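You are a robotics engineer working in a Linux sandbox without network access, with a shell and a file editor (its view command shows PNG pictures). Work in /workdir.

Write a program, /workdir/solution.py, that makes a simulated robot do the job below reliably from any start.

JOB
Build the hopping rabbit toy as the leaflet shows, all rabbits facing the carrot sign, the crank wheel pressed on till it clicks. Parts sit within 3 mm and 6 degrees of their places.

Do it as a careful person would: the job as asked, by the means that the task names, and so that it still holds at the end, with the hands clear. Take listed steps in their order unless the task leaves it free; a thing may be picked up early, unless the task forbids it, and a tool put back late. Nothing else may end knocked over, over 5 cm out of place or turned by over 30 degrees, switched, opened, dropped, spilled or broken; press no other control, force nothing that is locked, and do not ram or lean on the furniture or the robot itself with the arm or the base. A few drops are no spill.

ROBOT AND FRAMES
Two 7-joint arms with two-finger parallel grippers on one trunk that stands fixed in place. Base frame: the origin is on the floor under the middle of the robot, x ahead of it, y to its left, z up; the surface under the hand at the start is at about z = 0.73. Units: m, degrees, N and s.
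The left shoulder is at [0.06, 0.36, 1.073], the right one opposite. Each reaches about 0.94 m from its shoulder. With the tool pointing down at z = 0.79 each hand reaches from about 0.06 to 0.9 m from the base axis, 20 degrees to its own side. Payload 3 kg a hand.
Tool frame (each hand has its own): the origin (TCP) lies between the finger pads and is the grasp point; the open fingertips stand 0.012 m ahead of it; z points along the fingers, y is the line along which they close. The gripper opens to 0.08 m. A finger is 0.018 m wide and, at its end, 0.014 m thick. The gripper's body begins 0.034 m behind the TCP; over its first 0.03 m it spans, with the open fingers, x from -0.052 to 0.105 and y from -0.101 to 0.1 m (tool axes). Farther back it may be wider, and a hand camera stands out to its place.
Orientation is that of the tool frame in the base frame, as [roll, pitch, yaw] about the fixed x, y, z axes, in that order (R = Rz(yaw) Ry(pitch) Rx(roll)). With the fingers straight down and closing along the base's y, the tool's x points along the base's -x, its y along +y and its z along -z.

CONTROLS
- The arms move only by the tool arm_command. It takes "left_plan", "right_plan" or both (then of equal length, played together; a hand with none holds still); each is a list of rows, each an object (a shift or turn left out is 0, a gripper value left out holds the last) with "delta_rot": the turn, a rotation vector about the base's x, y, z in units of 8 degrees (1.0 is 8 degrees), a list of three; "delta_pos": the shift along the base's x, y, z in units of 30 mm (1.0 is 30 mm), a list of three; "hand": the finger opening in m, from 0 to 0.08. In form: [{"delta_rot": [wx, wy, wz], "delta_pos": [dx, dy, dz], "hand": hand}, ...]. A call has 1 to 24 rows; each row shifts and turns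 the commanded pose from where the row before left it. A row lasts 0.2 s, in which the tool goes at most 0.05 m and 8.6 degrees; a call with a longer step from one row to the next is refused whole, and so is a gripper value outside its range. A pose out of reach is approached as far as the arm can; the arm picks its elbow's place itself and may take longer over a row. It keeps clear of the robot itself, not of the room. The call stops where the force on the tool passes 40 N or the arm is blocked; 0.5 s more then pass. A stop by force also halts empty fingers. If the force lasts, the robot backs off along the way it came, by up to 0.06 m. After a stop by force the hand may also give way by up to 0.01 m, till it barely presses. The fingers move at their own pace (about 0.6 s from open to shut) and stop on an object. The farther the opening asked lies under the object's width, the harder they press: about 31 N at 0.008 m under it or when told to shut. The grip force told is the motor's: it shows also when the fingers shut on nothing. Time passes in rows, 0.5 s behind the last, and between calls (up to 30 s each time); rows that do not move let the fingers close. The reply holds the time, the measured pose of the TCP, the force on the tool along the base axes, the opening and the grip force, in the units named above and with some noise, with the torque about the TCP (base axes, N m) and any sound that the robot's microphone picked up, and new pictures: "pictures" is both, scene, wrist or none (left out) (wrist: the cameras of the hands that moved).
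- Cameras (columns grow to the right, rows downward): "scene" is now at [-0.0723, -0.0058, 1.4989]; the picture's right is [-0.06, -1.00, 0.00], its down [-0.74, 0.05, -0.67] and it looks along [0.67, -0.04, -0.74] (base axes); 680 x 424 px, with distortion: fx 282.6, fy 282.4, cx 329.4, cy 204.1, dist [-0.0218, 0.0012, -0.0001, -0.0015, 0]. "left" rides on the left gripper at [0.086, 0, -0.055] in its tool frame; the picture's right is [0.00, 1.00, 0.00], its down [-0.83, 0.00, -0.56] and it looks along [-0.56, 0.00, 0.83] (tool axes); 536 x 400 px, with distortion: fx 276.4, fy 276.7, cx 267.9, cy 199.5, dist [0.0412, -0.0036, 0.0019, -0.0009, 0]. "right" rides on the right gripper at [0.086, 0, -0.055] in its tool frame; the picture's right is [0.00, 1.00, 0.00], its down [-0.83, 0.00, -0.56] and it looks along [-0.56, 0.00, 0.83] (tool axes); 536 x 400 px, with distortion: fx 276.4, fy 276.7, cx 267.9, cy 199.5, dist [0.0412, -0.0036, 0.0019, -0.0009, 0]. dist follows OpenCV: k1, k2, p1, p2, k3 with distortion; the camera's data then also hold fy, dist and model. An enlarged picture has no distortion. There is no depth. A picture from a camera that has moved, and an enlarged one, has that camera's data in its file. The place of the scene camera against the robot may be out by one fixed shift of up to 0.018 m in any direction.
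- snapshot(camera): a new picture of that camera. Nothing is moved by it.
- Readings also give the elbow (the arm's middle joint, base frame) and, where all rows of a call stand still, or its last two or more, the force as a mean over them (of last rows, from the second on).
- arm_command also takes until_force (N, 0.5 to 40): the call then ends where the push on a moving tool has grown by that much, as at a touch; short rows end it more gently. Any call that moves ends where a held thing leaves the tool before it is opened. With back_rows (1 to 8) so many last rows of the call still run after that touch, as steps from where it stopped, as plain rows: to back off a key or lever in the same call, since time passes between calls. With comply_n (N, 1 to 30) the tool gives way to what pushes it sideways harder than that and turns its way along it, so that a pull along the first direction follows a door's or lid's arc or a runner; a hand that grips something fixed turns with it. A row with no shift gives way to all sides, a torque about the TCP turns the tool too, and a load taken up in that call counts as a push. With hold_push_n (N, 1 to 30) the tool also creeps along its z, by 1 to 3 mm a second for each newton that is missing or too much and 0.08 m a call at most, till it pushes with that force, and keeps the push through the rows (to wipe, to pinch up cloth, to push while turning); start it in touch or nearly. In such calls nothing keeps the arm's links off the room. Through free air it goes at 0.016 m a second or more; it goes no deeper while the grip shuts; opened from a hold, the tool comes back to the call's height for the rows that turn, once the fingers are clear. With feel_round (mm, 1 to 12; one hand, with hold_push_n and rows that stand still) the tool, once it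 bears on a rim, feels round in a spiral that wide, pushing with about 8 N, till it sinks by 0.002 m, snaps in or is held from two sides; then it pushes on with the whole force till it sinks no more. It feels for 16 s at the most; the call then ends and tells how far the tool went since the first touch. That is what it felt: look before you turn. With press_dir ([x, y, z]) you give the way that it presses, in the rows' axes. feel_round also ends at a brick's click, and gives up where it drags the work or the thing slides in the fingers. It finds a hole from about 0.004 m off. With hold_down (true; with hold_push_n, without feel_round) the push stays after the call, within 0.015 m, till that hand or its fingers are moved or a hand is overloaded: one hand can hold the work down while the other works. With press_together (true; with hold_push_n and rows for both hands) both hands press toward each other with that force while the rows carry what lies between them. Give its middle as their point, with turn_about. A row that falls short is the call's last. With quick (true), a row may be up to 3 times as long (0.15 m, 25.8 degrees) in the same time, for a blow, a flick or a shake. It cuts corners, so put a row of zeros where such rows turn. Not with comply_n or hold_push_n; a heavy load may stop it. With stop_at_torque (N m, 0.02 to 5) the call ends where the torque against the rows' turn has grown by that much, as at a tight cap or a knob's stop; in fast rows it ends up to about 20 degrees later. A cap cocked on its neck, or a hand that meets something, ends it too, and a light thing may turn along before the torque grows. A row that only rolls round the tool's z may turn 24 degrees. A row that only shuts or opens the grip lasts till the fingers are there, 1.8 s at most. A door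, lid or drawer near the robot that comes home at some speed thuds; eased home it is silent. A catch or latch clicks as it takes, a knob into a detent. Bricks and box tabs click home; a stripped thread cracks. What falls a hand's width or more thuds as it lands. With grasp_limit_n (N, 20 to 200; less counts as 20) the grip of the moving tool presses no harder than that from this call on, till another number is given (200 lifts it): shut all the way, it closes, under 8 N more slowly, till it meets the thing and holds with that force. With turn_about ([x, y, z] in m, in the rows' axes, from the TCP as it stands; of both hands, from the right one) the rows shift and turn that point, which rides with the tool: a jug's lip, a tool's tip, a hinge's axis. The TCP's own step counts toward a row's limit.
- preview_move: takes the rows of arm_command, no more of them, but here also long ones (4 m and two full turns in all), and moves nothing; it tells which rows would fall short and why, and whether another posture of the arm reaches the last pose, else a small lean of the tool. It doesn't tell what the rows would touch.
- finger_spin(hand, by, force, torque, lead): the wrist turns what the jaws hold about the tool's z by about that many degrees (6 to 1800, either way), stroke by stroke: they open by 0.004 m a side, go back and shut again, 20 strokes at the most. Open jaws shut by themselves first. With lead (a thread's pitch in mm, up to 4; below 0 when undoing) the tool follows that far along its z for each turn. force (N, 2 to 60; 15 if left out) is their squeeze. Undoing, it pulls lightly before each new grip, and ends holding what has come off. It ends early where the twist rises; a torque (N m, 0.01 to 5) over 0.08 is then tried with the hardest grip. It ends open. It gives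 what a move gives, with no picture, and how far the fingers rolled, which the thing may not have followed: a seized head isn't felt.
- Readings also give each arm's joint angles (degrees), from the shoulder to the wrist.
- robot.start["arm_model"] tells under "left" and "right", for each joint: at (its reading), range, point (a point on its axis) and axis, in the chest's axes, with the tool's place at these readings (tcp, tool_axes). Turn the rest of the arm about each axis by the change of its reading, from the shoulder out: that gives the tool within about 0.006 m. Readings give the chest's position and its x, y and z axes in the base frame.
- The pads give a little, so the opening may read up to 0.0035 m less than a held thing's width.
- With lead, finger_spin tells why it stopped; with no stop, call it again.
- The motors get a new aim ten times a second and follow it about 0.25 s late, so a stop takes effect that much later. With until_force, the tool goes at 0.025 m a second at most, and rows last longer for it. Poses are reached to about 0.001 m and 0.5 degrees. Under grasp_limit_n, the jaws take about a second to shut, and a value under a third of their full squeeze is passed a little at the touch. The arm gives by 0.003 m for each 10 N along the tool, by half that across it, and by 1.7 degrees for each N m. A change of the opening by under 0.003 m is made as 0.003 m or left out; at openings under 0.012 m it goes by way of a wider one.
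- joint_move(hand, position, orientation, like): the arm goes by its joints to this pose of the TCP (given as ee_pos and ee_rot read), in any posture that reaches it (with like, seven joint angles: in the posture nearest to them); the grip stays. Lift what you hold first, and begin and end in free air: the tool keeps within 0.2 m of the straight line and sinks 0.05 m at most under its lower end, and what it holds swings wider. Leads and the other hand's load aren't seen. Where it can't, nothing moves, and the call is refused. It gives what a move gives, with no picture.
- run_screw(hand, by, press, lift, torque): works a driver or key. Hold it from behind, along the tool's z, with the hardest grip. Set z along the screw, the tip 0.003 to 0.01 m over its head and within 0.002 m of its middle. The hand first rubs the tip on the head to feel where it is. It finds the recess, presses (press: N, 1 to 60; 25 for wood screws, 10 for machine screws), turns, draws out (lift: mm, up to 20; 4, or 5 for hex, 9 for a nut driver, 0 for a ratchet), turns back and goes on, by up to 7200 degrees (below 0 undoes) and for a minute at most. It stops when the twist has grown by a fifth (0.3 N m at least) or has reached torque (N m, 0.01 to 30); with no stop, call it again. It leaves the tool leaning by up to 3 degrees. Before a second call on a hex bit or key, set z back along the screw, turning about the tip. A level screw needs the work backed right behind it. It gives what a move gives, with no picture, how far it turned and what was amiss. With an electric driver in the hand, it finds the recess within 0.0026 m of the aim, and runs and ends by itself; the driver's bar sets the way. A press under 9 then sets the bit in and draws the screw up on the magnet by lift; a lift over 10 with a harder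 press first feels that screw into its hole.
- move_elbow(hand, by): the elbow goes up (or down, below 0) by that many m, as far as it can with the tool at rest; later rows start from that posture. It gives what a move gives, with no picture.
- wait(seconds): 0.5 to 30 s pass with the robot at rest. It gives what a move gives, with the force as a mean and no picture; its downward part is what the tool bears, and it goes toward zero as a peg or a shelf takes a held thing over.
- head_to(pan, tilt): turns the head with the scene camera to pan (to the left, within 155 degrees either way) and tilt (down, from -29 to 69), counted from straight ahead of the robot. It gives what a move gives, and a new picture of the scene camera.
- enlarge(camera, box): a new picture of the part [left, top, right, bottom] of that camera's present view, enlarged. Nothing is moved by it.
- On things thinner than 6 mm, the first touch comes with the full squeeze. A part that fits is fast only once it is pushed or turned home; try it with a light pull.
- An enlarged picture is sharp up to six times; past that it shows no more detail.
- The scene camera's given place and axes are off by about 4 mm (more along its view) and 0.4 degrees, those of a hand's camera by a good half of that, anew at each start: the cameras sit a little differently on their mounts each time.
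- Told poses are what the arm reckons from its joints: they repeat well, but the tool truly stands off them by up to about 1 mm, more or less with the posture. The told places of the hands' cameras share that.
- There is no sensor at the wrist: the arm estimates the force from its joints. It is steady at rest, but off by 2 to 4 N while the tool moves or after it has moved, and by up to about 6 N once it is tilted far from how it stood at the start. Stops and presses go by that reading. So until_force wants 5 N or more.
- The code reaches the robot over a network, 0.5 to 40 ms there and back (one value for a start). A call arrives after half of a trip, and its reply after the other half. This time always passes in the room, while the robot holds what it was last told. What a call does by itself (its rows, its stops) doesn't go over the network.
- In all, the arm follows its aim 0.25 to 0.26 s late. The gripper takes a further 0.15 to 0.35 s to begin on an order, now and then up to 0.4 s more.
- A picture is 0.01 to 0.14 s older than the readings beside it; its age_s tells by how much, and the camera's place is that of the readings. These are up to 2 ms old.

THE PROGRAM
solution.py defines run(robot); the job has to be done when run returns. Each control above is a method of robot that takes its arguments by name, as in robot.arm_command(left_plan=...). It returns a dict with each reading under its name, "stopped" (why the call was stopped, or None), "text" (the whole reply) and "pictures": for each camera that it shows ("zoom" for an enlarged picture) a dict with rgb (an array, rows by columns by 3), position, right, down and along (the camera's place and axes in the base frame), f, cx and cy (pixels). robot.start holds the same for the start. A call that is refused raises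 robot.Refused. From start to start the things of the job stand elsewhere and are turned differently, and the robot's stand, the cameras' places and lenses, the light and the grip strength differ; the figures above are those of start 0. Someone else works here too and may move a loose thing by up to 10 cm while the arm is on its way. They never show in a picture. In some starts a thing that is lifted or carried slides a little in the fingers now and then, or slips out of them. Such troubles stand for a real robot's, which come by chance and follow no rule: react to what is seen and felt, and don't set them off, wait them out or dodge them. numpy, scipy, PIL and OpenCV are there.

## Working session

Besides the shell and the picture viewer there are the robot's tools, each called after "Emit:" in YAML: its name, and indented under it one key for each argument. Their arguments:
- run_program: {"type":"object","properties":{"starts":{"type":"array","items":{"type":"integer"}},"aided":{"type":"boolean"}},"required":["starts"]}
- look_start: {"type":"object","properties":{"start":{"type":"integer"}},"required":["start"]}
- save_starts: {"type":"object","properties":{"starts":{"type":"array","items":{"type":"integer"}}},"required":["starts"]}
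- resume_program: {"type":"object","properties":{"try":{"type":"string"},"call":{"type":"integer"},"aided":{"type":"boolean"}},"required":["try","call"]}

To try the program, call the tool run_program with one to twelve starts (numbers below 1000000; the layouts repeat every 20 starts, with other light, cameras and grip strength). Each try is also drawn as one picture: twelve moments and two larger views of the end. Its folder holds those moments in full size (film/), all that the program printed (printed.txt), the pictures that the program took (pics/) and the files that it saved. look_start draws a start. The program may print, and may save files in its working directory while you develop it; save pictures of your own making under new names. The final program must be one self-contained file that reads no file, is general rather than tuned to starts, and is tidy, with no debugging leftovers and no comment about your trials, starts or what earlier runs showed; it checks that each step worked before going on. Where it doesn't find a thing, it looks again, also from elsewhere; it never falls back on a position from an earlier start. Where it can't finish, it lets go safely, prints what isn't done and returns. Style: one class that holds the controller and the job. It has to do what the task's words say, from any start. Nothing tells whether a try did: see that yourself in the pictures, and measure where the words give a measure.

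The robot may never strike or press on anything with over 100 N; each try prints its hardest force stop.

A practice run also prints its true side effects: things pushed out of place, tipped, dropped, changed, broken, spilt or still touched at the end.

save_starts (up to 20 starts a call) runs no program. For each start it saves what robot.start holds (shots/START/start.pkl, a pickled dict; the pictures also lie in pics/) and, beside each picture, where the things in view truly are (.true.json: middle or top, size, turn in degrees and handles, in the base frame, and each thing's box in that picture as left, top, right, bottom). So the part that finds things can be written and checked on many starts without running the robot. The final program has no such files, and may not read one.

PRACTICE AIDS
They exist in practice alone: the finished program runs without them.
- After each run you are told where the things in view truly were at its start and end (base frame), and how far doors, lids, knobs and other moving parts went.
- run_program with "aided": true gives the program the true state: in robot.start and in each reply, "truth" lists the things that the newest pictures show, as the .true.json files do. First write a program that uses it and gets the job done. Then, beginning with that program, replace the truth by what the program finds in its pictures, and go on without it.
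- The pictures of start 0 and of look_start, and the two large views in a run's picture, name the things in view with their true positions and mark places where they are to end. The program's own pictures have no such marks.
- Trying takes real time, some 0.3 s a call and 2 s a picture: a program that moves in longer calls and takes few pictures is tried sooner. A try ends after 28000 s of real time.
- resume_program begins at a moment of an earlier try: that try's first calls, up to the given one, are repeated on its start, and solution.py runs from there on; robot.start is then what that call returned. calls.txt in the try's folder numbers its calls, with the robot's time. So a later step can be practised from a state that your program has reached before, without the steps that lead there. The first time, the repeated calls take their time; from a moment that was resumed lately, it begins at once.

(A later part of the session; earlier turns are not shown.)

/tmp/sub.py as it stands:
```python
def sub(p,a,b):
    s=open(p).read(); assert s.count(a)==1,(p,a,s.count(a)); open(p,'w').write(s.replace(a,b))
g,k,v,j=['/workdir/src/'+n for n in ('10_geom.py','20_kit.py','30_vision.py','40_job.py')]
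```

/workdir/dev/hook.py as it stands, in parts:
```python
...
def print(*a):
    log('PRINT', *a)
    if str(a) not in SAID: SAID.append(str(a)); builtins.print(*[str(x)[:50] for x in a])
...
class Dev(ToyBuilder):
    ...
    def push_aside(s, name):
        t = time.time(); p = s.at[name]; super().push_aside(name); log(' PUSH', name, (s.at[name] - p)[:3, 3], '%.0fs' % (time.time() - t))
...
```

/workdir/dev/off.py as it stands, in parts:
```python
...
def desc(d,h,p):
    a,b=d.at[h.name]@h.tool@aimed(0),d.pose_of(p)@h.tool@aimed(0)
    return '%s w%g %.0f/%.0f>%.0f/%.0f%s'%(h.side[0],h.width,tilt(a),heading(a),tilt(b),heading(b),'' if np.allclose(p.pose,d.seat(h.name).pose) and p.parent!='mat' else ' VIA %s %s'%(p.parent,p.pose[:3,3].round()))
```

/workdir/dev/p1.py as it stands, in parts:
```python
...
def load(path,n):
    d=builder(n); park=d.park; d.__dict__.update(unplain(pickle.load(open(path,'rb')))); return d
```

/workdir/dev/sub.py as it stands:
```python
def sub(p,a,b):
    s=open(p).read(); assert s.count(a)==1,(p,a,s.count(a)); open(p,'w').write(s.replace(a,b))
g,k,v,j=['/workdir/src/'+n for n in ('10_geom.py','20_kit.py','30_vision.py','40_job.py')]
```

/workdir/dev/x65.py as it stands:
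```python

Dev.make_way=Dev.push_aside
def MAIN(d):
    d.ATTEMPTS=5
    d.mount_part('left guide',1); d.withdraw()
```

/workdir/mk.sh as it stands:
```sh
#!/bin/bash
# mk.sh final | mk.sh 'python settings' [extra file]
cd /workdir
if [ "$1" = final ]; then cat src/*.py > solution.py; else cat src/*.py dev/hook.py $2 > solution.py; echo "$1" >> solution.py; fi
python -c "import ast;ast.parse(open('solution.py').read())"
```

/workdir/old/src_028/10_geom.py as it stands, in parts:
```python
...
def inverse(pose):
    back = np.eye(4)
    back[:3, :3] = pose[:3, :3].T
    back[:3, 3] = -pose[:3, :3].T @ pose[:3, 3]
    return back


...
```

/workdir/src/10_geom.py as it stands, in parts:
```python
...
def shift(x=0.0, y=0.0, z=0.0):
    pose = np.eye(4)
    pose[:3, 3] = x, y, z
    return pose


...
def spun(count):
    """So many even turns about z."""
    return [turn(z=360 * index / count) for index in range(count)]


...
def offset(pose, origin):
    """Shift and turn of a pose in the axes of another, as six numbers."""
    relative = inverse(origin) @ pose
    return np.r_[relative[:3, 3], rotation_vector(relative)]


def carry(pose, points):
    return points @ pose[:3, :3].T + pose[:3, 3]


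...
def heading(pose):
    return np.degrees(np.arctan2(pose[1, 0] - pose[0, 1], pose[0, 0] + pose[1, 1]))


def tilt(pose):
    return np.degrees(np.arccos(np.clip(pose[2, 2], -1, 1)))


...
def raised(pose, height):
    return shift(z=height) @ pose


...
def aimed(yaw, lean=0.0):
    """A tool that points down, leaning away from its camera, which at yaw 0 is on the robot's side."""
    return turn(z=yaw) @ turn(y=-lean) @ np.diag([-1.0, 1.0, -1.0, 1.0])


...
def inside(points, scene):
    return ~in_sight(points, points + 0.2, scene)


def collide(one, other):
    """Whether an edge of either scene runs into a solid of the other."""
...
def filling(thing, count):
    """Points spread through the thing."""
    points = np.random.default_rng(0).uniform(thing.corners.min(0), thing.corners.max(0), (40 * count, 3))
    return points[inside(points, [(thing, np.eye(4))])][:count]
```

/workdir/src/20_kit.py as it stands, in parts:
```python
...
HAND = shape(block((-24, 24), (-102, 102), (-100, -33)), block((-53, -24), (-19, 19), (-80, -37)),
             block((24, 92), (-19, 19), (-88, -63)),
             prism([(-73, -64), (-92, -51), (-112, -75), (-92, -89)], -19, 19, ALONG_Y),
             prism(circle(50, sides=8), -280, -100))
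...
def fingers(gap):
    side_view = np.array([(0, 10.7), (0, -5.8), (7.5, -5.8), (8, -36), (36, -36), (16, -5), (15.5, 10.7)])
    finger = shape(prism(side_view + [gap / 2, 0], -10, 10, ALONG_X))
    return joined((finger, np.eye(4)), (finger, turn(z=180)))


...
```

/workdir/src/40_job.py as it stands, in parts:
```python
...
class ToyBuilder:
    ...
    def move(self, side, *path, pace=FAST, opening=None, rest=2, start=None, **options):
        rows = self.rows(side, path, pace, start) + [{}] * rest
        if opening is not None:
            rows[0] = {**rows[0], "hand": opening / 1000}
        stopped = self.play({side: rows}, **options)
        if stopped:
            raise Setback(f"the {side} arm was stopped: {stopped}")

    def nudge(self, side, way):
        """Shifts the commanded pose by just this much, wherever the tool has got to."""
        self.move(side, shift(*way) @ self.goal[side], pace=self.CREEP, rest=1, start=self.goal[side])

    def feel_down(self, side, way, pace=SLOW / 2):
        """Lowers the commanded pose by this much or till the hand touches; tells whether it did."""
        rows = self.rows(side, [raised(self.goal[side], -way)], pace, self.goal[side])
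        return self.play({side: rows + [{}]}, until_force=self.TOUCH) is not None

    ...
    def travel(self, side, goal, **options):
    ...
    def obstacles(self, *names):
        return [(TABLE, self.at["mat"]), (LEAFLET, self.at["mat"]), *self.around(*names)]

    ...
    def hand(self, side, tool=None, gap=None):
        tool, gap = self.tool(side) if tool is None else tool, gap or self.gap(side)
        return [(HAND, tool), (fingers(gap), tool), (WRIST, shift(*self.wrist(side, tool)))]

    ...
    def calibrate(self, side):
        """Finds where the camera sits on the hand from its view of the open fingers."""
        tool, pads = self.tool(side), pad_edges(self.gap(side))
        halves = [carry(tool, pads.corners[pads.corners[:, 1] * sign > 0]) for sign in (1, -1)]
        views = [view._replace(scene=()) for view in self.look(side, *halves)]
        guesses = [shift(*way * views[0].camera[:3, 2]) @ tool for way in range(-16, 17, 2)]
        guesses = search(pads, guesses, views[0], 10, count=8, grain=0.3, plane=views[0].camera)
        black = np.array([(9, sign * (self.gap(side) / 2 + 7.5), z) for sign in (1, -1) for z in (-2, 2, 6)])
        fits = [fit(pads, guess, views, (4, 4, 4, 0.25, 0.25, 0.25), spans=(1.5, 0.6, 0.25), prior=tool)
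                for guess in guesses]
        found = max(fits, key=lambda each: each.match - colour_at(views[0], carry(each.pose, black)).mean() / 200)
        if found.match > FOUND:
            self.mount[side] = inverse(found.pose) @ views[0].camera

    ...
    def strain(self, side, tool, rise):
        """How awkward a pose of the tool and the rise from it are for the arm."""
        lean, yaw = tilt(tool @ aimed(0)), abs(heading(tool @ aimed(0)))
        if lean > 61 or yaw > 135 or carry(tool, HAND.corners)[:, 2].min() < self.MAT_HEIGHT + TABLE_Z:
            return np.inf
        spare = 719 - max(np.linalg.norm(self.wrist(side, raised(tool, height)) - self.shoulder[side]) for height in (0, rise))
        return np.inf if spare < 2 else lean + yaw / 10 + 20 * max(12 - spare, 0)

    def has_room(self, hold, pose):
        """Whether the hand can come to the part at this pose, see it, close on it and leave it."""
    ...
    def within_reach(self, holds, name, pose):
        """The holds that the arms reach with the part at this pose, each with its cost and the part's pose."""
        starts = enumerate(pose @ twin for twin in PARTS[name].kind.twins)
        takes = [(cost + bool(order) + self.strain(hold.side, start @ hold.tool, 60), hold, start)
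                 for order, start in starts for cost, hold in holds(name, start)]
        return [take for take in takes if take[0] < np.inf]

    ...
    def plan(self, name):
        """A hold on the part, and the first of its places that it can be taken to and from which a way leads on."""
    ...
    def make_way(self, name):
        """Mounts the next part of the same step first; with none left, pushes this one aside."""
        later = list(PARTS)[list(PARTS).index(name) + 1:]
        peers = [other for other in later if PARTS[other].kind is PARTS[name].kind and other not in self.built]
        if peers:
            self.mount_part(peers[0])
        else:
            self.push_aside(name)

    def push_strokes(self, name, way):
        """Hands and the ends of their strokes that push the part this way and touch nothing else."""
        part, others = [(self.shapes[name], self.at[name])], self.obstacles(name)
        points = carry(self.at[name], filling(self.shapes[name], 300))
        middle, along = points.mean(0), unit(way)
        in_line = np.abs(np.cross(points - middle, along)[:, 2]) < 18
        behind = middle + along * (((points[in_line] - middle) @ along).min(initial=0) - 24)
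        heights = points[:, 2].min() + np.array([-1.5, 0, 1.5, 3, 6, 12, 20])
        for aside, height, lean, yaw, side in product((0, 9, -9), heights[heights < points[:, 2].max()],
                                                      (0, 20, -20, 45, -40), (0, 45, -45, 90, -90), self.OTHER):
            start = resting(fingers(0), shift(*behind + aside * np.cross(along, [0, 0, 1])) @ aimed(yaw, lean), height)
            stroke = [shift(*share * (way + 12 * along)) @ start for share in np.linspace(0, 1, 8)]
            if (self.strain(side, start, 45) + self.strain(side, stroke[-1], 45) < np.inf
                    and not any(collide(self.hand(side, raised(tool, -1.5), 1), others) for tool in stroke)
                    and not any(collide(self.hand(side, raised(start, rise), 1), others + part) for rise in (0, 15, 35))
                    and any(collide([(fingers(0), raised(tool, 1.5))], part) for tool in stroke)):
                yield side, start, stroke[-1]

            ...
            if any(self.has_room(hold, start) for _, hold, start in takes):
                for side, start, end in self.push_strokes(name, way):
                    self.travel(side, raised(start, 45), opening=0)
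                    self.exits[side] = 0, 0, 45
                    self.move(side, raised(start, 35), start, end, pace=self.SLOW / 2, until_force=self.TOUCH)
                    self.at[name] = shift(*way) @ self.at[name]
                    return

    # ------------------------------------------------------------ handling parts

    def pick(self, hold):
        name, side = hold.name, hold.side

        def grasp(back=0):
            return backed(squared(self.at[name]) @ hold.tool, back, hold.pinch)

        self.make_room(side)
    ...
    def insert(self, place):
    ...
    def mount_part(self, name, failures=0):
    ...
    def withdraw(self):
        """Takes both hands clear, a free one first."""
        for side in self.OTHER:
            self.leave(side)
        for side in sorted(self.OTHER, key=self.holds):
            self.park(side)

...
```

```bash
cd /workdir && sed -i 's/views\[0\], 10, count=8, grain=0.3/views[0], 10, count=6, grain=0.3/' src/40_job.py && cat dev/p8.py dev/p10.py && ls runs/051_start201/state*
```

```text
# why no hold in a saved state: args state, layout, name
exec(open('/workdir/dev/p1.py').read())
from collections import Counter
def why(d,name):
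    pose=squared(d.at[name]); C=Counter(); ok=[]; thing=d.shapes[name]
    for cost,h,start in d.within_reach(d.all_holds,name,pose):
        tool=start@h.tool
        if collide(d.hand(h.side,tool,h.width+3),[(thing,start)]): C['self']+=1; continue
        hit=[(n,i) for n,o in [('table',(TABLE,d.at['mat'])),('leaf',(LEAFLET,d.at['mat'])),*[(k,(d.shapes[k],d.at[k])) for k in d.at]] for i in range(3) if any(collide([d.hand(h.side,backed(tool,w,True),h.opening)[i]],[o]) for w in (0,15,35))]
        if hit: C['+'.join('%s/%s'%(n,'HFW'[i]) for n,i in hit)]+=1; continue
        if not d.has_room(h,start): C['sight']+=1; continue
        ok.append('%s w%g %.0f/%.0f'%(h.side[0],h.width,tilt(tool@aimed(0)),heading(tool@aimed(0))))
    print(name,offset(pose,d.at['mat']),C.most_common(12),len(ok),ok[::max(1,len(ok)//6)])
if __name__=='__main__':
    d=load(sys.argv[1],int(sys.argv[2])); why(d,sys.argv[3])
# planner coverage on random lying poses: args seed, seconds
exec(open('/workdir/dev/off.py').read())
rng=np.random.default_rng(int(sys.argv[1])); T=time.time()
RESTS={'wall':[(90,0,0)],'wheel':[(-90,0,0),(125,0,0),(0,0,0)],'guide':[(0,90,0),(0,90,0),(0,180,0)],'rabbit':[(0,90,0),(0,-90,0)],'sign':[(0,90,0)]}
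names=[n for n in PARTS if n.split()[-1] in (sys.argv[3].split(",") if len(sys.argv)>3 else RESTS)]
def case():
    name=names[rng.integers(len(names))]; n=list(BOARDS)[rng.integers(len(BOARDS))]; d=builder(n,name); R=RESTS[name.split()[-1]]; thing=d.shapes[name]; mid=bounding_ball(thing)[0]
    home,seat=d.at[name][:3,3],d.pose_of(d.seat(name))[:3,3]
    while True:
        c=home+(seat-home)*rng.uniform(0,1)**3+rng.normal(0,40,3)
        p=resting(thing,shift(*c)@turn(z=rng.uniform(0,360))@turn(*R[rng.integers(len(R))])@shift(*-mid),750)
        rel=carry(inverse(d.at['mat'])@p,mid)
        if abs(rel[0])<150 and abs(rel[1])<340 and not collide([(thing,raised(p,0.5))],d.around(name)) and not inside(carry(raised(p,.5),filling(thing,100)),d.around(name)).any(): break
    d.at[name]=p; return d,name,n,rel
if __name__=='__main__':
  while time.time()-T<float(sys.argv[2]):
    d,name,n,rel=case(); p=d.at[name]; t=time.time(); d.travel=d.move=lambda *a,**k:None; pre=''
    def mount(o): d.at[o]=d.pose_of(d.seat(o)); d.built.append(o)
    d.mount_part=mount
    for i in range(5):
        q,nb=d.at[name],len(d.built)
        try: r='ok '+desc(d,*d.plan(name)); break
        except Setback as e:
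            if len(d.built)>nb: pre+='WAIT '
            elif (d.at[name]!=q).any(): pre+='PUSH%.0f '%np.linalg.norm(d.at[name]-q); r='NONE'
            else: r='NONE'; break
    if r=='NONE': pickle.dump((name,n,p),open('/tmp/case_%s_%s_%d.pkl'%(r,name.split()[-1],rel[1]),'wb'))
    print(pre+r[:4].strip(),name,'L%d'%n,rel.round(),'%.0fs'%(time.time()-t),r[3:],flush=True)
runs/051_start201/state_11.pkl
runs/051_start201/state_111.pkl
runs/051_start201/state_153.pkl
runs/051_start201/state_181.pkl
runs/051_start201/state_205.pkl
runs/051_start201/state_214.pkl
runs/051_start201/state_260.pkl
runs/051_start201/state_284.pkl
runs/051_start201/state_303.pkl
runs/051_start201/state_334.pkl
runs/051_start201/state_344.pkl
runs/051_start201/state_364.pkl
runs/051_start201/state_376.pkl
runs/051_start201/state_465.pkl
runs/051_start201/state_494.pkl
runs/051_start201/state_517.pkl
runs/051_start201/state_539.pkl
runs/051_start201/state_55.pkl
runs/051_start201/state_561.pkl
runs/051_start201/state_583.pkl
runs/051_start201/state_605.pkl
runs/051_start201/state_627.pkl
runs/051_start201/state_649.pkl
runs/051_start201/state_671.pkl
runs/051_start201/state_89.pkl
```

```bash
cd /workdir && cp -r src old/src_051 && cat > /tmp/ed.py <<'E'
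exec(open('dev/sub.py').read())
s=open(j).read()
a=s.index('    def push_strokes('); b=s.index('    # ------------------------------------------------------------ handling parts')
s=s[:a]+'''    def free_ways(self, name, points):
        """The ways in which the part can slide past everything, first those that leave room to take it."""
        mat, others, second_best = self.at["mat"], self.obstacles(name), []
        depth = carry(inverse(mat), points.mean(0))[0]
        for length, direction in product((50, 100, 150), self.random.permutation(spun(12))):
            way = length * (mat @ direction)[:3, 0]
            on_table = abs(depth + length * direction[0, 0]) < max(abs(depth) + 1, 140)
            if on_table and all(inside(points + share * way + [0, 0, 4], others).mean() < 0.02 for share in np.linspace(0.2, 1, 5)):
                takes = self.within_reach(self.all_holds, name, shift(*way) @ self.at[name])
                if any(self.has_room(hold, start) for _, hold, start in takes):
                    yield way
                elif length < 150:
                    second_best.insert(0, way)
        yield from second_best

    def can_drag(self, name, side, start, way):
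        others = self.obstacles(name)
        stroke = [raised(start, 35), raised(start, 15), *[shift(*share * way) @ start for share in np.linspace(0, 1, 8)]]
        return (self.strain(side, start, 45) + self.strain(side, stroke[-1], 45) < np.inf
                and not collide([(HAND, start)], [(self.shapes[name], self.at[name])])
                and not any(collide(self.hand(side, raised(tool, -2), 1), others) for tool in stroke))

    def drag_aside(self, name):
        """Sets the shut fingertips on a part, near its middle, and slides it elsewhere."""
        points = carry(self.at[name], filling(self.shapes[name], 300))
        spots = points[np.argsort(np.linalg.norm((points - points.mean(0))[:, :2], axis=1))[:200:40]]
        for way in self.free_ways(name, points):
            for spot, lean, yaw, side in product(spots, (0, 20, 40, -20), (0, 45, -45, 90, -90), self.OTHER):
                top = np.r_[spot[:2], points[np.linalg.norm((points - spot)[:, :2], axis=1) < 12, 2].max()]
                start = shift(*top) @ aimed(yaw, lean) @ shift(10 * np.sign(lean), 0, -10.7)
                if self.can_drag(name, side, start, way):
                    self.travel(side, raised(start, 45), opening=0)
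                    self.exits[side] = 0, 0, 45
                    self.feel_down(side, 50)
                    self.nudge(side, (0, 0, -3))
                    self.move(side, shift(*way) @ self.goal[side], pace=self.SLOW / 2, start=self.goal[side], until_force=20)
                    self.at[name] = shift(*way) @ self.at[name]
                    return

'''+s[b:]
s=s.replace('self.push_aside(name)','self.drag_aside(name)').replace('with none left, pushes this one aside','with none left, drags this one aside')
open(j,'w').write(s)
E
python /tmp/ed.py; sed -i 's/push_aside/drag_aside/g' dev/hook.py dev/x65.py; cat dev/off.py dev/p1.py | head -70; python - <<'E'
import glob
exec(''.join(open(f).read() for f in sorted(glob.glob('/workdir/src/*.py'))))
for lean in (20,-20):
    t=aimed(0,lean)@shift(10*np.sign(lean),0,-10.7); c=carry(t,fingers(0).corners); print(lean,c[np.argsort(c[:,2])[:3]].round(1))
E
```

```text
# offline builder for planner tests
import pickle,glob,sys,time,json
for f in sorted(glob.glob('/workdir/src/*.py')): exec(open(f).read())
np.set_printoptions(precision=1,suppress=True,linewidth=170)
class Stub:
    class Refused(Exception): pass
    def __init__(s,n): s.start=pickle.load(open('/workdir/shots/%d/start.pkl'%n,'rb'))
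    def preview_move(s,**k): return {}
BOARDS={0:(615,-50),1:(665,0),2:(565,50),3:(515,-100),4:(615,50),5:(565,-50),6:(665,50),11:(715,50),12:(715,-50),13:(615,0),19:(565,0)}
def builder(n,upto=None):
    d=ToyBuilder(Stub(n)); d.park=lambda s:None
    d.at={k:shift(*BOARDS[n],750)@shift(*h) for k,h in HOMES.items()}
    for k in PARTS:
        if k==upto or upto is None: break
        d.at[k]=d.pose_of(d.seat(k)); d.built.append(k)
    return d
def desc(d,h,p):
    a,b=d.at[h.name]@h.tool@aimed(0),d.pose_of(p)@h.tool@aimed(0)
    return '%s w%g %.0f/%.0f>%.0f/%.0f%s'%(h.side[0],h.width,tilt(a),heading(a),tilt(b),heading(b),'' if np.allclose(p.pose,d.seat(h.name).pose) and p.parent!='mat' else ' VIA %s %s'%(p.parent,p.pose[:3,3].round()))
exec(open('/workdir/dev/off.py').read())
def unplain(v):
    if isinstance(v, dict): return {k: unplain(x) for k, x in v.items()}
    if isinstance(v, list): return [unplain(x) for x in v]
    if isinstance(v, tuple): return tuple(unplain(x) for x in v[1]) if v[0] == 'tuple' else globals()[v[0]](*[unplain(x) for x in v[1]])
    return v
def load(path,n):
    d=builder(n); park=d.park; d.__dict__.update(unplain(pickle.load(open(path,'rb')))); return d
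20 [[-18.8  15.5  -6.8]
 [-18.8  -0.   -6.8]
 [-18.8   0.   -6.8]]
-20 [[ 18.8   0.   -6.8]
 [ 18.8  15.5  -6.8]
 [ 18.8 -15.5  -6.8]]
```

```bash
cd /workdir && sed -i 's/shift(10 \* np.sign(lean), 0, -10.7)/shift(-10 * np.sign(lean), 0, -10.7)/' src/40_job.py && cat > dev/p11.py <<'E'
exec(open('/workdir/dev/p1.py').read())
for st,n,name in (('051_start201/state_517',1,'pink rabbit'),('051_start201/state_465',1,'pink rabbit'),('047_start218/state_370',18,'left guide')):
    d=load('runs/%s.pkl'%st,n); d.park=lambda s:None; d.move=d.feel_down=d.nudge=lambda *a,**k:None; d.make_way=d.drag_aside
    d.travel=lambda side,t,**k:print('  at',side,'%.0f/%.0f'%(tilt(t@aimed(0)),heading(t@aimed(0))),carry(inverse(d.at['mat']),t[:3,3]))
    for i in range(4):
        t=time.time(); print(name,offset(d.at[name],d.at['mat']))
        try: print('ok',desc(d,*d.plan(name))); break
        except Setback: print('  %.0fs'%(time.time()-t))
E
(timeout 280 python dev/p10.py 5 240 wall > /tmp/w.txt &) ; timeout 280 python dev/p11.py; timeout 200 python dev/p10.py 6 170 rabbit,wheel,guide,sign | grep -v '^ok'; sleep 20; cat /tmp/w.txt
```

```text
pink rabbit [-42.4  30.7   3.4 -85.9 -57.2 -86.7]
  at left 0/0 [-27.9  71.2  62.9]
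  10s
pink rabbit [-67.4 -12.6   3.4 -85.9 -57.2 -86.7]
ok l w8 15/-113>15/-0 VIA mat [-40. 490. -16.]
pink rabbit [-26.9  20.9   2.3 -76.9 -63.6 -77.5]
  at left 20/0 [-17.1  85.   64.9]
  16s
pink rabbit [-26.9 120.9   2.3 -76.9 -63.6 -77.5]
ok l w8 37/-101>52/-0 VIA mat [-70. 242.   0.]
ok l left wall L12 [ 32. 307.   3.] 3s l w46 38/34>38/135 VIA mat [-40. 490. -18.]Traceback (most recent call last):
  File "/workdir/dev/p10.py", line 22, in <module>
    try: r='ok '+desc(d,*d.plan(name)); break
                         ~~~~~~^^^^^^
  File "<string>", line 593, in plan
  File "<string>", line 603, in make_way
  File "<string>", line 638, in drag_aside
  File "<string>", line 113, in feel_down
  File "<string>", line 78, in play
AttributeError: 'Stub' object has no attribute 'arm_command'
Traceback (most recent call last):
  File "/workdir/dev/p11.py", line 3, in <module>
    d=load('runs/%s.pkl'%st,n); d.park=lambda s:None; d.move=d.feel_down=d.nudge=lambda *a,**k:None; d.make_way=d.drag_aside
  File "<string>", line 8, in load
  File "<string>", line 12, in builder
KeyError: 18
Traceback (most recent call last):
  File "/workdir/dev/p10.py", line 22, in <module>
    try: r='ok '+desc(d,*d.plan(name)); break
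                         ~~~~~~^^^^^^
  File "<string>", line 593, in plan
  File "<string>", line 603, in make_way
  File "<string>", line 638, in drag_aside
  File "<string>", line 113, in feel_down
  File "<string>", line 78, in play
AttributeError: 'Stub' object has no attribute 'arm_command'
```

```bash
cd /workdir && sed -i 's/d.travel=d.move=lambda/d.travel=d.move=d.feel_down=d.nudge=lambda/' dev/p10.py && sed -i "s/state_370',18/state_370',5/" dev/p11.py; (timeout 300 python dev/p10.py 5 240 wall > /tmp/w.txt 2>&1 &) ; timeout 280 python dev/p10.py 6 220 rabbit,wheel,guide,sign > /tmp/r.txt 2>&1; sleep 25; grep -c '^ok' /tmp/r.txt /tmp/w.txt; grep -hv '^ok' /tmp/r.txt /tmp/w.txt
```

```text
/tmp/r.txt:16
/tmp/w.txt:31
WAIT WAIT PUSH50 ok l yellow rabbit L11 [-51. 137.   4.] 8s l w8 0/-15>0/-0 VIA mat [-40. 490. -16.]
WAIT PUSH50 ok l right wall L4 [139. 204.   3.] 6s l w44 45/111>45/135 VIA mat [-40. 490. -18.]
PUSH50 ok l left wall L13 [ -4. 209.   3.] 4s l w12 52/88>38/-90
WAIT PUSH150 ok l right wall L2 [140. 174.   3.] 10s l w44 30/-98>30/-45 VIA mat [-40. 490. -18.]
WAIT PUSH100 PUSH50 ok l right wall L11 [138. 215.   3.] 4s l w46 30/-96>60/-90
WAIT NONE right wall L2 [-18. 229.   3.] 13s E
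PUSH100 ok l left wall L3 [ -4. 185.   3.] 6s l w12 60/108>30/-90
WAIT PUSH150 ok l right wall L19 [-16. 176.   3.] 9s l w12 60/120>30/-90
PUSH100 ok l left wall L1 [  1. 192.   3.] 6s l w46 60/77>30/-90
WAIT PUSH150 ok l right wall L0 [150. 170.   3.] 12s l w44 23/-93>23/-45 VIA mat [-40. 490. -18.]
PUSH150 ok l left wall L3 [146. 185.   3.] 6s l w46 60/68>30/-90
WAIT NONE right wall L1 [  4. 185.   3.] 5s E
PUSH50 ok l left wall L0 [146. 243.   3.] 4s l w12 30/-107>60/-90
WAIT PUSH100 PUSH50 ok l right wall L12 [143. 195.   3.] 3s l w12 30/82>60/90
PUSH50 ok l left wall L12 [ 54. 324.   3.] 1s l w46 30/-35>60/90
WAIT PUSH50 PUSH100 ok l right wall L0 [144. 212.   3.] 5s l w46 30/67>60/90
NONE left wall L19 [-11. 291.   3.] 13s E
WAIT NONE right wall L13 [ -4. 173.   3.] 6s E
WAIT PUSH50 ok l right wall L19 [ -5. 216.   3.] 4s l w46 30/70>60/-90
WAIT PUSH100 PUSH50 PUSH50 ok l right wall L12 [145. 164.   3.] 5s l w12 30/-100>60/-90
WAIT ok l right wall L1 [147. 194.   3.] 1s l w12 22/-44>22/135 VIA mat [-40. 490. -18.]
WAIT ok l right wall L6 [ -2. 263.   3.] 1s l w46 30/-21>60/-90
WAIT NONE right wall L11 [-54. -26.   3.] 1s E
PUSH50 ok l left wall L1 [ -5. 238.   3.] 3s l w12 52/116>37/-90
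WAIT PUSH50 ok l right wall L5 [150. 239.   3.] 7s l w44 23/27>23/-45 VIA mat [-40. 490. -18.]
WAIT PUSH50 ok l right wall L19 [149. 156.   3.] 4s l w44 23/-50>23/-45 VIA mat [-40. 490. -18.]
WAIT NONE right wall L0 [-16. 155.   3.] 9s E
PUSH50 ok l left wall L19 [142. 252.   3.] 4s l w46 45/-89>45/90
WAIT PUSH100 ok l right wall L13 [140. 160.   3.] 2s l w12 22/-32>22/135 VIA mat [-40. 490. -18.]
```

```bash
cd /workdir && cat > dev/x65.py <<'E'

Dev.make_way=Dev.drag_aside
def MAIN(d):
    d.ATTEMPTS=7
    d.mount_part(NAME,1); d.withdraw()
E
./mk.sh "NAME='pink rabbit'; RESUME='/workdir/runs/051_start201/state_517.pkl'" dev/x65.py
```

```text
(no output)
```

Emit:
resume_program:
  try: "runs/051_start201"
  call: 517
  aided: true

```text
start 201: the program ran to its end; ended at 844 s after 138 calls; force stops 0; side effects: none; picture: runs/053_start201/film.png
truly, at the start (base frame, m): end wall middle [0.735, 0.19, 0.804], turned -90.0 degrees; end wall middle [0.735, 0.245, 0.804], turned -90.0 degrees; cam shaft middle [0.62, -0.007, 0.779], turned -146.0 degrees; grass deck middle [0.543, 0.0, 0.765], turned -90.0 degrees; guide block middle [0.595, -0.185, 0.763], turned -90.0 degrees; white hopping rabbit middle [0.595, 0.171, 0.807], turned -90.0 degrees; guide block middle [0.595, -0.24, 0.763], turned -90.0 degrees; pink hopping rabbit middle [0.595, 0.243, 0.807], turned -90.0 degrees; guide block middle [0.595, -0.295, 0.763], turned -90.0 degrees; yellow hopping rabbit middle [0.595, 0.315, 0.807], turned -90.0 degrees; carrot sign middle [0.735, -0.29, 0.787], turned -90.0 degrees; crank wheel middle [0.735, -0.209, 0.772], turned 163.0 degrees; cam toy board middle [0.665, 0.0, 0.757], turned -90.0 degrees; toy plinth middle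 [0.725, 0.0, 0.759], turned -90.0 degrees
truly, at the end (base frame, m): end wall middle [0.725, -0.1, 0.811], turned -90.0 degrees; end wall middle [0.725, 0.1, 0.811], turned -90.0 degrees; cam shaft middle [0.725, -0.007, 0.804], turned 13.0 degrees; grass deck middle [0.725, 0.001, 0.855], turned -90.0 degrees; guide block middle [0.724, 0.067, 0.859], turned -90.0 degrees; white hopping rabbit middle [0.724, 0.067, 0.875], turned -90.0 degrees; guide block middle [0.725, 0.013, 0.859], turned -90.0 degrees; pink hopping rabbit middle [0.724, 0.013, 0.885], turned -90.0 degrees; guide block middle [0.725, -0.041, 0.859], turned -90.0 degrees; yellow hopping rabbit middle [0.725, -0.041, 0.886], turned -90.0 degrees; carrot sign middle [0.735, -0.29, 0.787], turned -90.0 degrees; crank wheel middle [0.726, -0.131, 0.806], turned -180.0 degrees
no hand can take the pink rabbit from where it was
built 12 calls 655 clock 844.0
```

```bash
cd /workdir; dev/lg 053_start201 170 | grep -E 'FAULT |RESULT|PLAN|PUSH|PRINT|CONFIRM|!!|== |PECK'; dev/lg 053_start201 150 | grep -B8 ' PUSH' | head -24
```

```text
== pink rabbit call 518 t 0
== RECOVER pink rabbit 1 call 518
 CONFIRM v160 pink rabbit 15.2s match 0.63 [-42.66 30.77 3.86 -86.13 -56.76 -86.36] true [0.2 1.7 -0.3]
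 !! call 538 arm_command stopped in row 11 (left hand): the force on the tool changed by as much as was asked; the commanded pose now lies on the row's line, as far along
 PUSH pink rabbit [-25.11 -43.24 0.16] 24s
PRINT no hand can take the pink rabbit from where it was; trying again
== RECOVER pink rabbit 2 call 541
 CONFIRM v168 pink rabbit 14.4s match 0.67 [-58.56 -0.53 4.04 -87.82 -55.35 -88.06] true [-1.6 1. 0.1]
 PLAN pink rabbit left w 8 tcp [12.9 -0. 7.4] lean/yaw 45 -116 -> 45 -0 to mat [-40. 490. -16.] 8.4s
 PLAN pink rabbit left w 8 tcp [10.3 0. 46.8] lean/yaw 30 -0 -> 60 -0 to mat [-70. 242. 0.] 5.1s
 PECK pink rabbit True
 PLAN pink rabbit left w 5 tcp [-0. -1. 88.1] lean/yaw 15 -90 -> 15 -90 to middle guide [0. 0. -16.] 0.3s
 PECK pink rabbit True
 v159 c533 set_right mat +12 moved [0.35 -0.33 -0.02 0.1 -0.07 -0.07] match 0.87 true None
 CONFIRM v160 pink rabbit 15.2s match 0.63 [-42.66 30.77 3.86 -86.13 -56.76 -86.36] true [0.2 1.7 -0.3]
 move c536 t670 l err [-0.4 0.2 0.7] F [-0.9, 2.3, 1.1] gap 79.6 at [620. 490. 1101.] q [-17 4 4 110 0 67 -13]
 move c537 t684 l err [-0.9 -0. 0.] F [-0.7, 2.1, 2.3] gap 0.0 at [635. 72. 813.] q [11 39 17 105 -16 39 37]
 !! call 538 arm_command stopped in row 11 (left hand): the force on the tool changed by as much as was asked; the commanded pose now lies on the row'
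 move c539 t688 l err [0. 0. 0.] F [-0.7, 1.6, 1.2] gap 0.0 at [636. 71. 770.] q [11 44 16 103 -20 36 39]
 move c540 t689 l err [0.3 -0.1 3.] F [-2.8, 3.0, 7.3] gap 0.0 at [636. 71. 770.] q [11 44 16 103 -20 35 39]
 move c541 t692 l err [0.9 0.8 2.7] F [0.4, 5.9, 11.7] gap 0.0 at [612. 28. 770.] q [15 44 16 103 -20 35 44]
 PUSH pink rabbit [-25.11 -43.24 0.16] 24s
```

```bash
cd /workdir && ./mk.sh final && awk 'length>120{c++} END{print c" lines >120"}' solution.py; for f in src/*.py; do awk -v f=$f 'length>120{print f":"NR": "length": "$0}' $f; done; python -m pyflakes solution.py 2>&1 | head; python - <<'E'
import re,ast
s=open('/workdir/solution.py').read()
t=ast.parse(s)
names=[n.name for n in ast.walk(t) if isinstance(n,(ast.FunctionDef,ast.ClassDef))]+[x.id for n in ast.walk(t) if isinstance(n,ast.Assign) for x in ast.walk(n) if isinstance(x,ast.Name) and x.id.isupper()]
print([n for n in set(names) if len(re.findall(r'\b'+n+r'\b',s))<2])
E
```

```text
32 lines >120
src/20_kit.py:44: 128:     (3.5, 0), (4.8, 2.5), (4.8, 13), (6.5, 13), (10.5, 43), (8, 51), (4, 51), (11, 69), (4, 64), (0, 74)]), -2.5, 2.5, ALONG_X))
src/30_vision.py:274: 122:     """The mat and the table beside it, redrawn as if the camera looked straight down; NaN where they are not in sight."""
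src/30_vision.py:341: 123:     centres = spot + np.outer(random.uniform(-0.03, 0.4, 4000), back) + random.uniform(-1, 1, (4000, 3)) * (radius / 3 + 5)
src/30_vision.py:381: 128:     """Fits the thing from each rough guess; gives the pose that the views bear out best and that is not within known things."""
src/30_vision.py:383: 124:     views, points = [coarse(view, carry(guesses[0], middle), max(0.5, radius / 100)) for view in views], filling(thing, 300)
src/40_job.py:36: 121:         self.mount = {side: inverse(self.tool(side)) @ told_camera(robot.start["pictures"][side]) for side in self.OTHER}
src/40_job.py:77: 123:             batch = {side + "_plan": (rows + [{}] * length)[first:min(first + 24, length)] for side, rows in plans.items()}
src/40_job.py:135: 121:                                  @ shift(*-start[:3, 3]) @ start, np.vstack(points)) for share in np.linspace(0, 1, 40)])
src/40_job.py:272: 127:         return as_view(reply["pictures"]["zoom" if box else "scene"], self.head.camera, self.hand("left") + self.hand("right"))
src/40_job.py:308: 129:         crowd = self.obstacles() + [body for height in (0, -50) for body in self.hand(holder, raised(self.tool(holder), height))]
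src/40_job.py:310: 124:             free = self.strain(side, post, 0) < np.inf and not collide(self.hand(side, post @ shift(-20, 0, 20), 80), crowd)
src/40_job.py:342: 128:         self.measure([name], views, Leeway((1.5, 2, 2, 1.5, roll, 1.5), (4, 2, 0.8), 14, 4 * roll, kind.shape.prisms[-1].frame))
src/40_job.py:373: 129:         self.play({side: [{"hand": 0.08}] + self.rows(side, [mat @ shift(-60, sign * 200, 230) @ aimed(0)], self.FAST) + [{}] * 3
src/40_job.py:395: 122:             matches = [fit(RABBIT, pose, [view], (2, 2, 1, 1, 1, 2), self.around(name), (3, 1.2)).match for pose in poses]
src/40_job.py:428: 129:         self.measure(["mat", *[other for other in PARTS if other not in (name, *self.built)]], views[:1], self.MOVED, least=0.45)
src/40_job.py:459: 130:         return found + [Sighting(spot, [], self.close_up(side, view, name, spot), odd) for spot in odd_spots(odd, others, radius)]
src/40_job.py:476: 122:         guesses = sighting.guesses + by_silhouettes(thing, PARTS[name].kind.twins, spot, [sighting.odd, odd], self.random)
src/40_job.py:486: 123:         likely = last, seat, home = self.at[name], self.pose_of(self.seat(name)), self.at["mat"] @ shift(*self.homes[name])
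src/40_job.py:508: 127:         spare = 719 - max(np.linalg.norm(self.wrist(side, raised(tool, height)) - self.shoulder[side]) for height in (0, rise))
src/40_job.py:514: 134:         if collide(self.hand(hold.side, tool, hold.width + 3), [(thing, pose)]) or collide([(fingers(hold.width - 3), tool)], others):
src/40_job.py:546: 128:                     yield 60 - 5 * bite, Hold(name, side, inverse(pose) @ backed(tool, way), pinch.width, pinch.width + 9, True)
src/40_job.py:557: 132:         rated = sorted(((cost + self.strain_at(hold, place), hold, start) for cost, hold, start in takes), key=lambda take: take[0])
src/40_job.py:580: 136:             return index == 0 or any(any(self.options(takes, places[earlier])) and leads_on(holds, earlier) for earlier in range(index))
src/40_job.py:586: 121:             takes = [take for take in self.within_reach(holds, name, squared(self.at[name])) if self.has_room(*take[1:])]
src/40_job.py:612: 132:             if on_table and all(inside(points + share * way + [0, 0, 4], others).mean() < 0.02 for share in np.linspace(0.2, 1, 5)):
src/40_job.py:622: 121:         stroke = [raised(start, 35), raised(start, 15), *[shift(*share * way) @ start for share in np.linspace(0, 1, 8)]]
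src/40_job.py:640: 125:                     self.move(side, shift(*way) @ self.goal[side], pace=self.SLOW / 2, start=self.goal[side], until_force=20)
src/40_job.py:696: 128:         """From over its place, lowers a point of the held part to this depth under the pose; backs off if it does not go in."""
src/40_job.py:747: 121:         """Sets the left fingers astride the shaft, behind the middle cam; tells the idle reading of the push on them."""
src/40_job.py:749: 123:             return levelled(self.at["cam shaft"]) @ shift(0, CAM_Y[1] + 7.5 + back, -1) @ aimed(-90, 20) @ shift(9, 0, -10)
src/40_job.py:760: 128:         self.play({side: [{"delta_pos": list(-sign * way * along / 4 / 30)}] * 4 + [{}] for side, sign in self.OUTWARD.items()})
src/40_job.py:776: 127:             self.at["cam shaft"][2, 3] = self.at["right wall"][2, 3] + PARTS["cam shaft"].seat[2] - PARTS["right wall"].seat[2]
python3.13: No module named pyflakes
['__init__']
```

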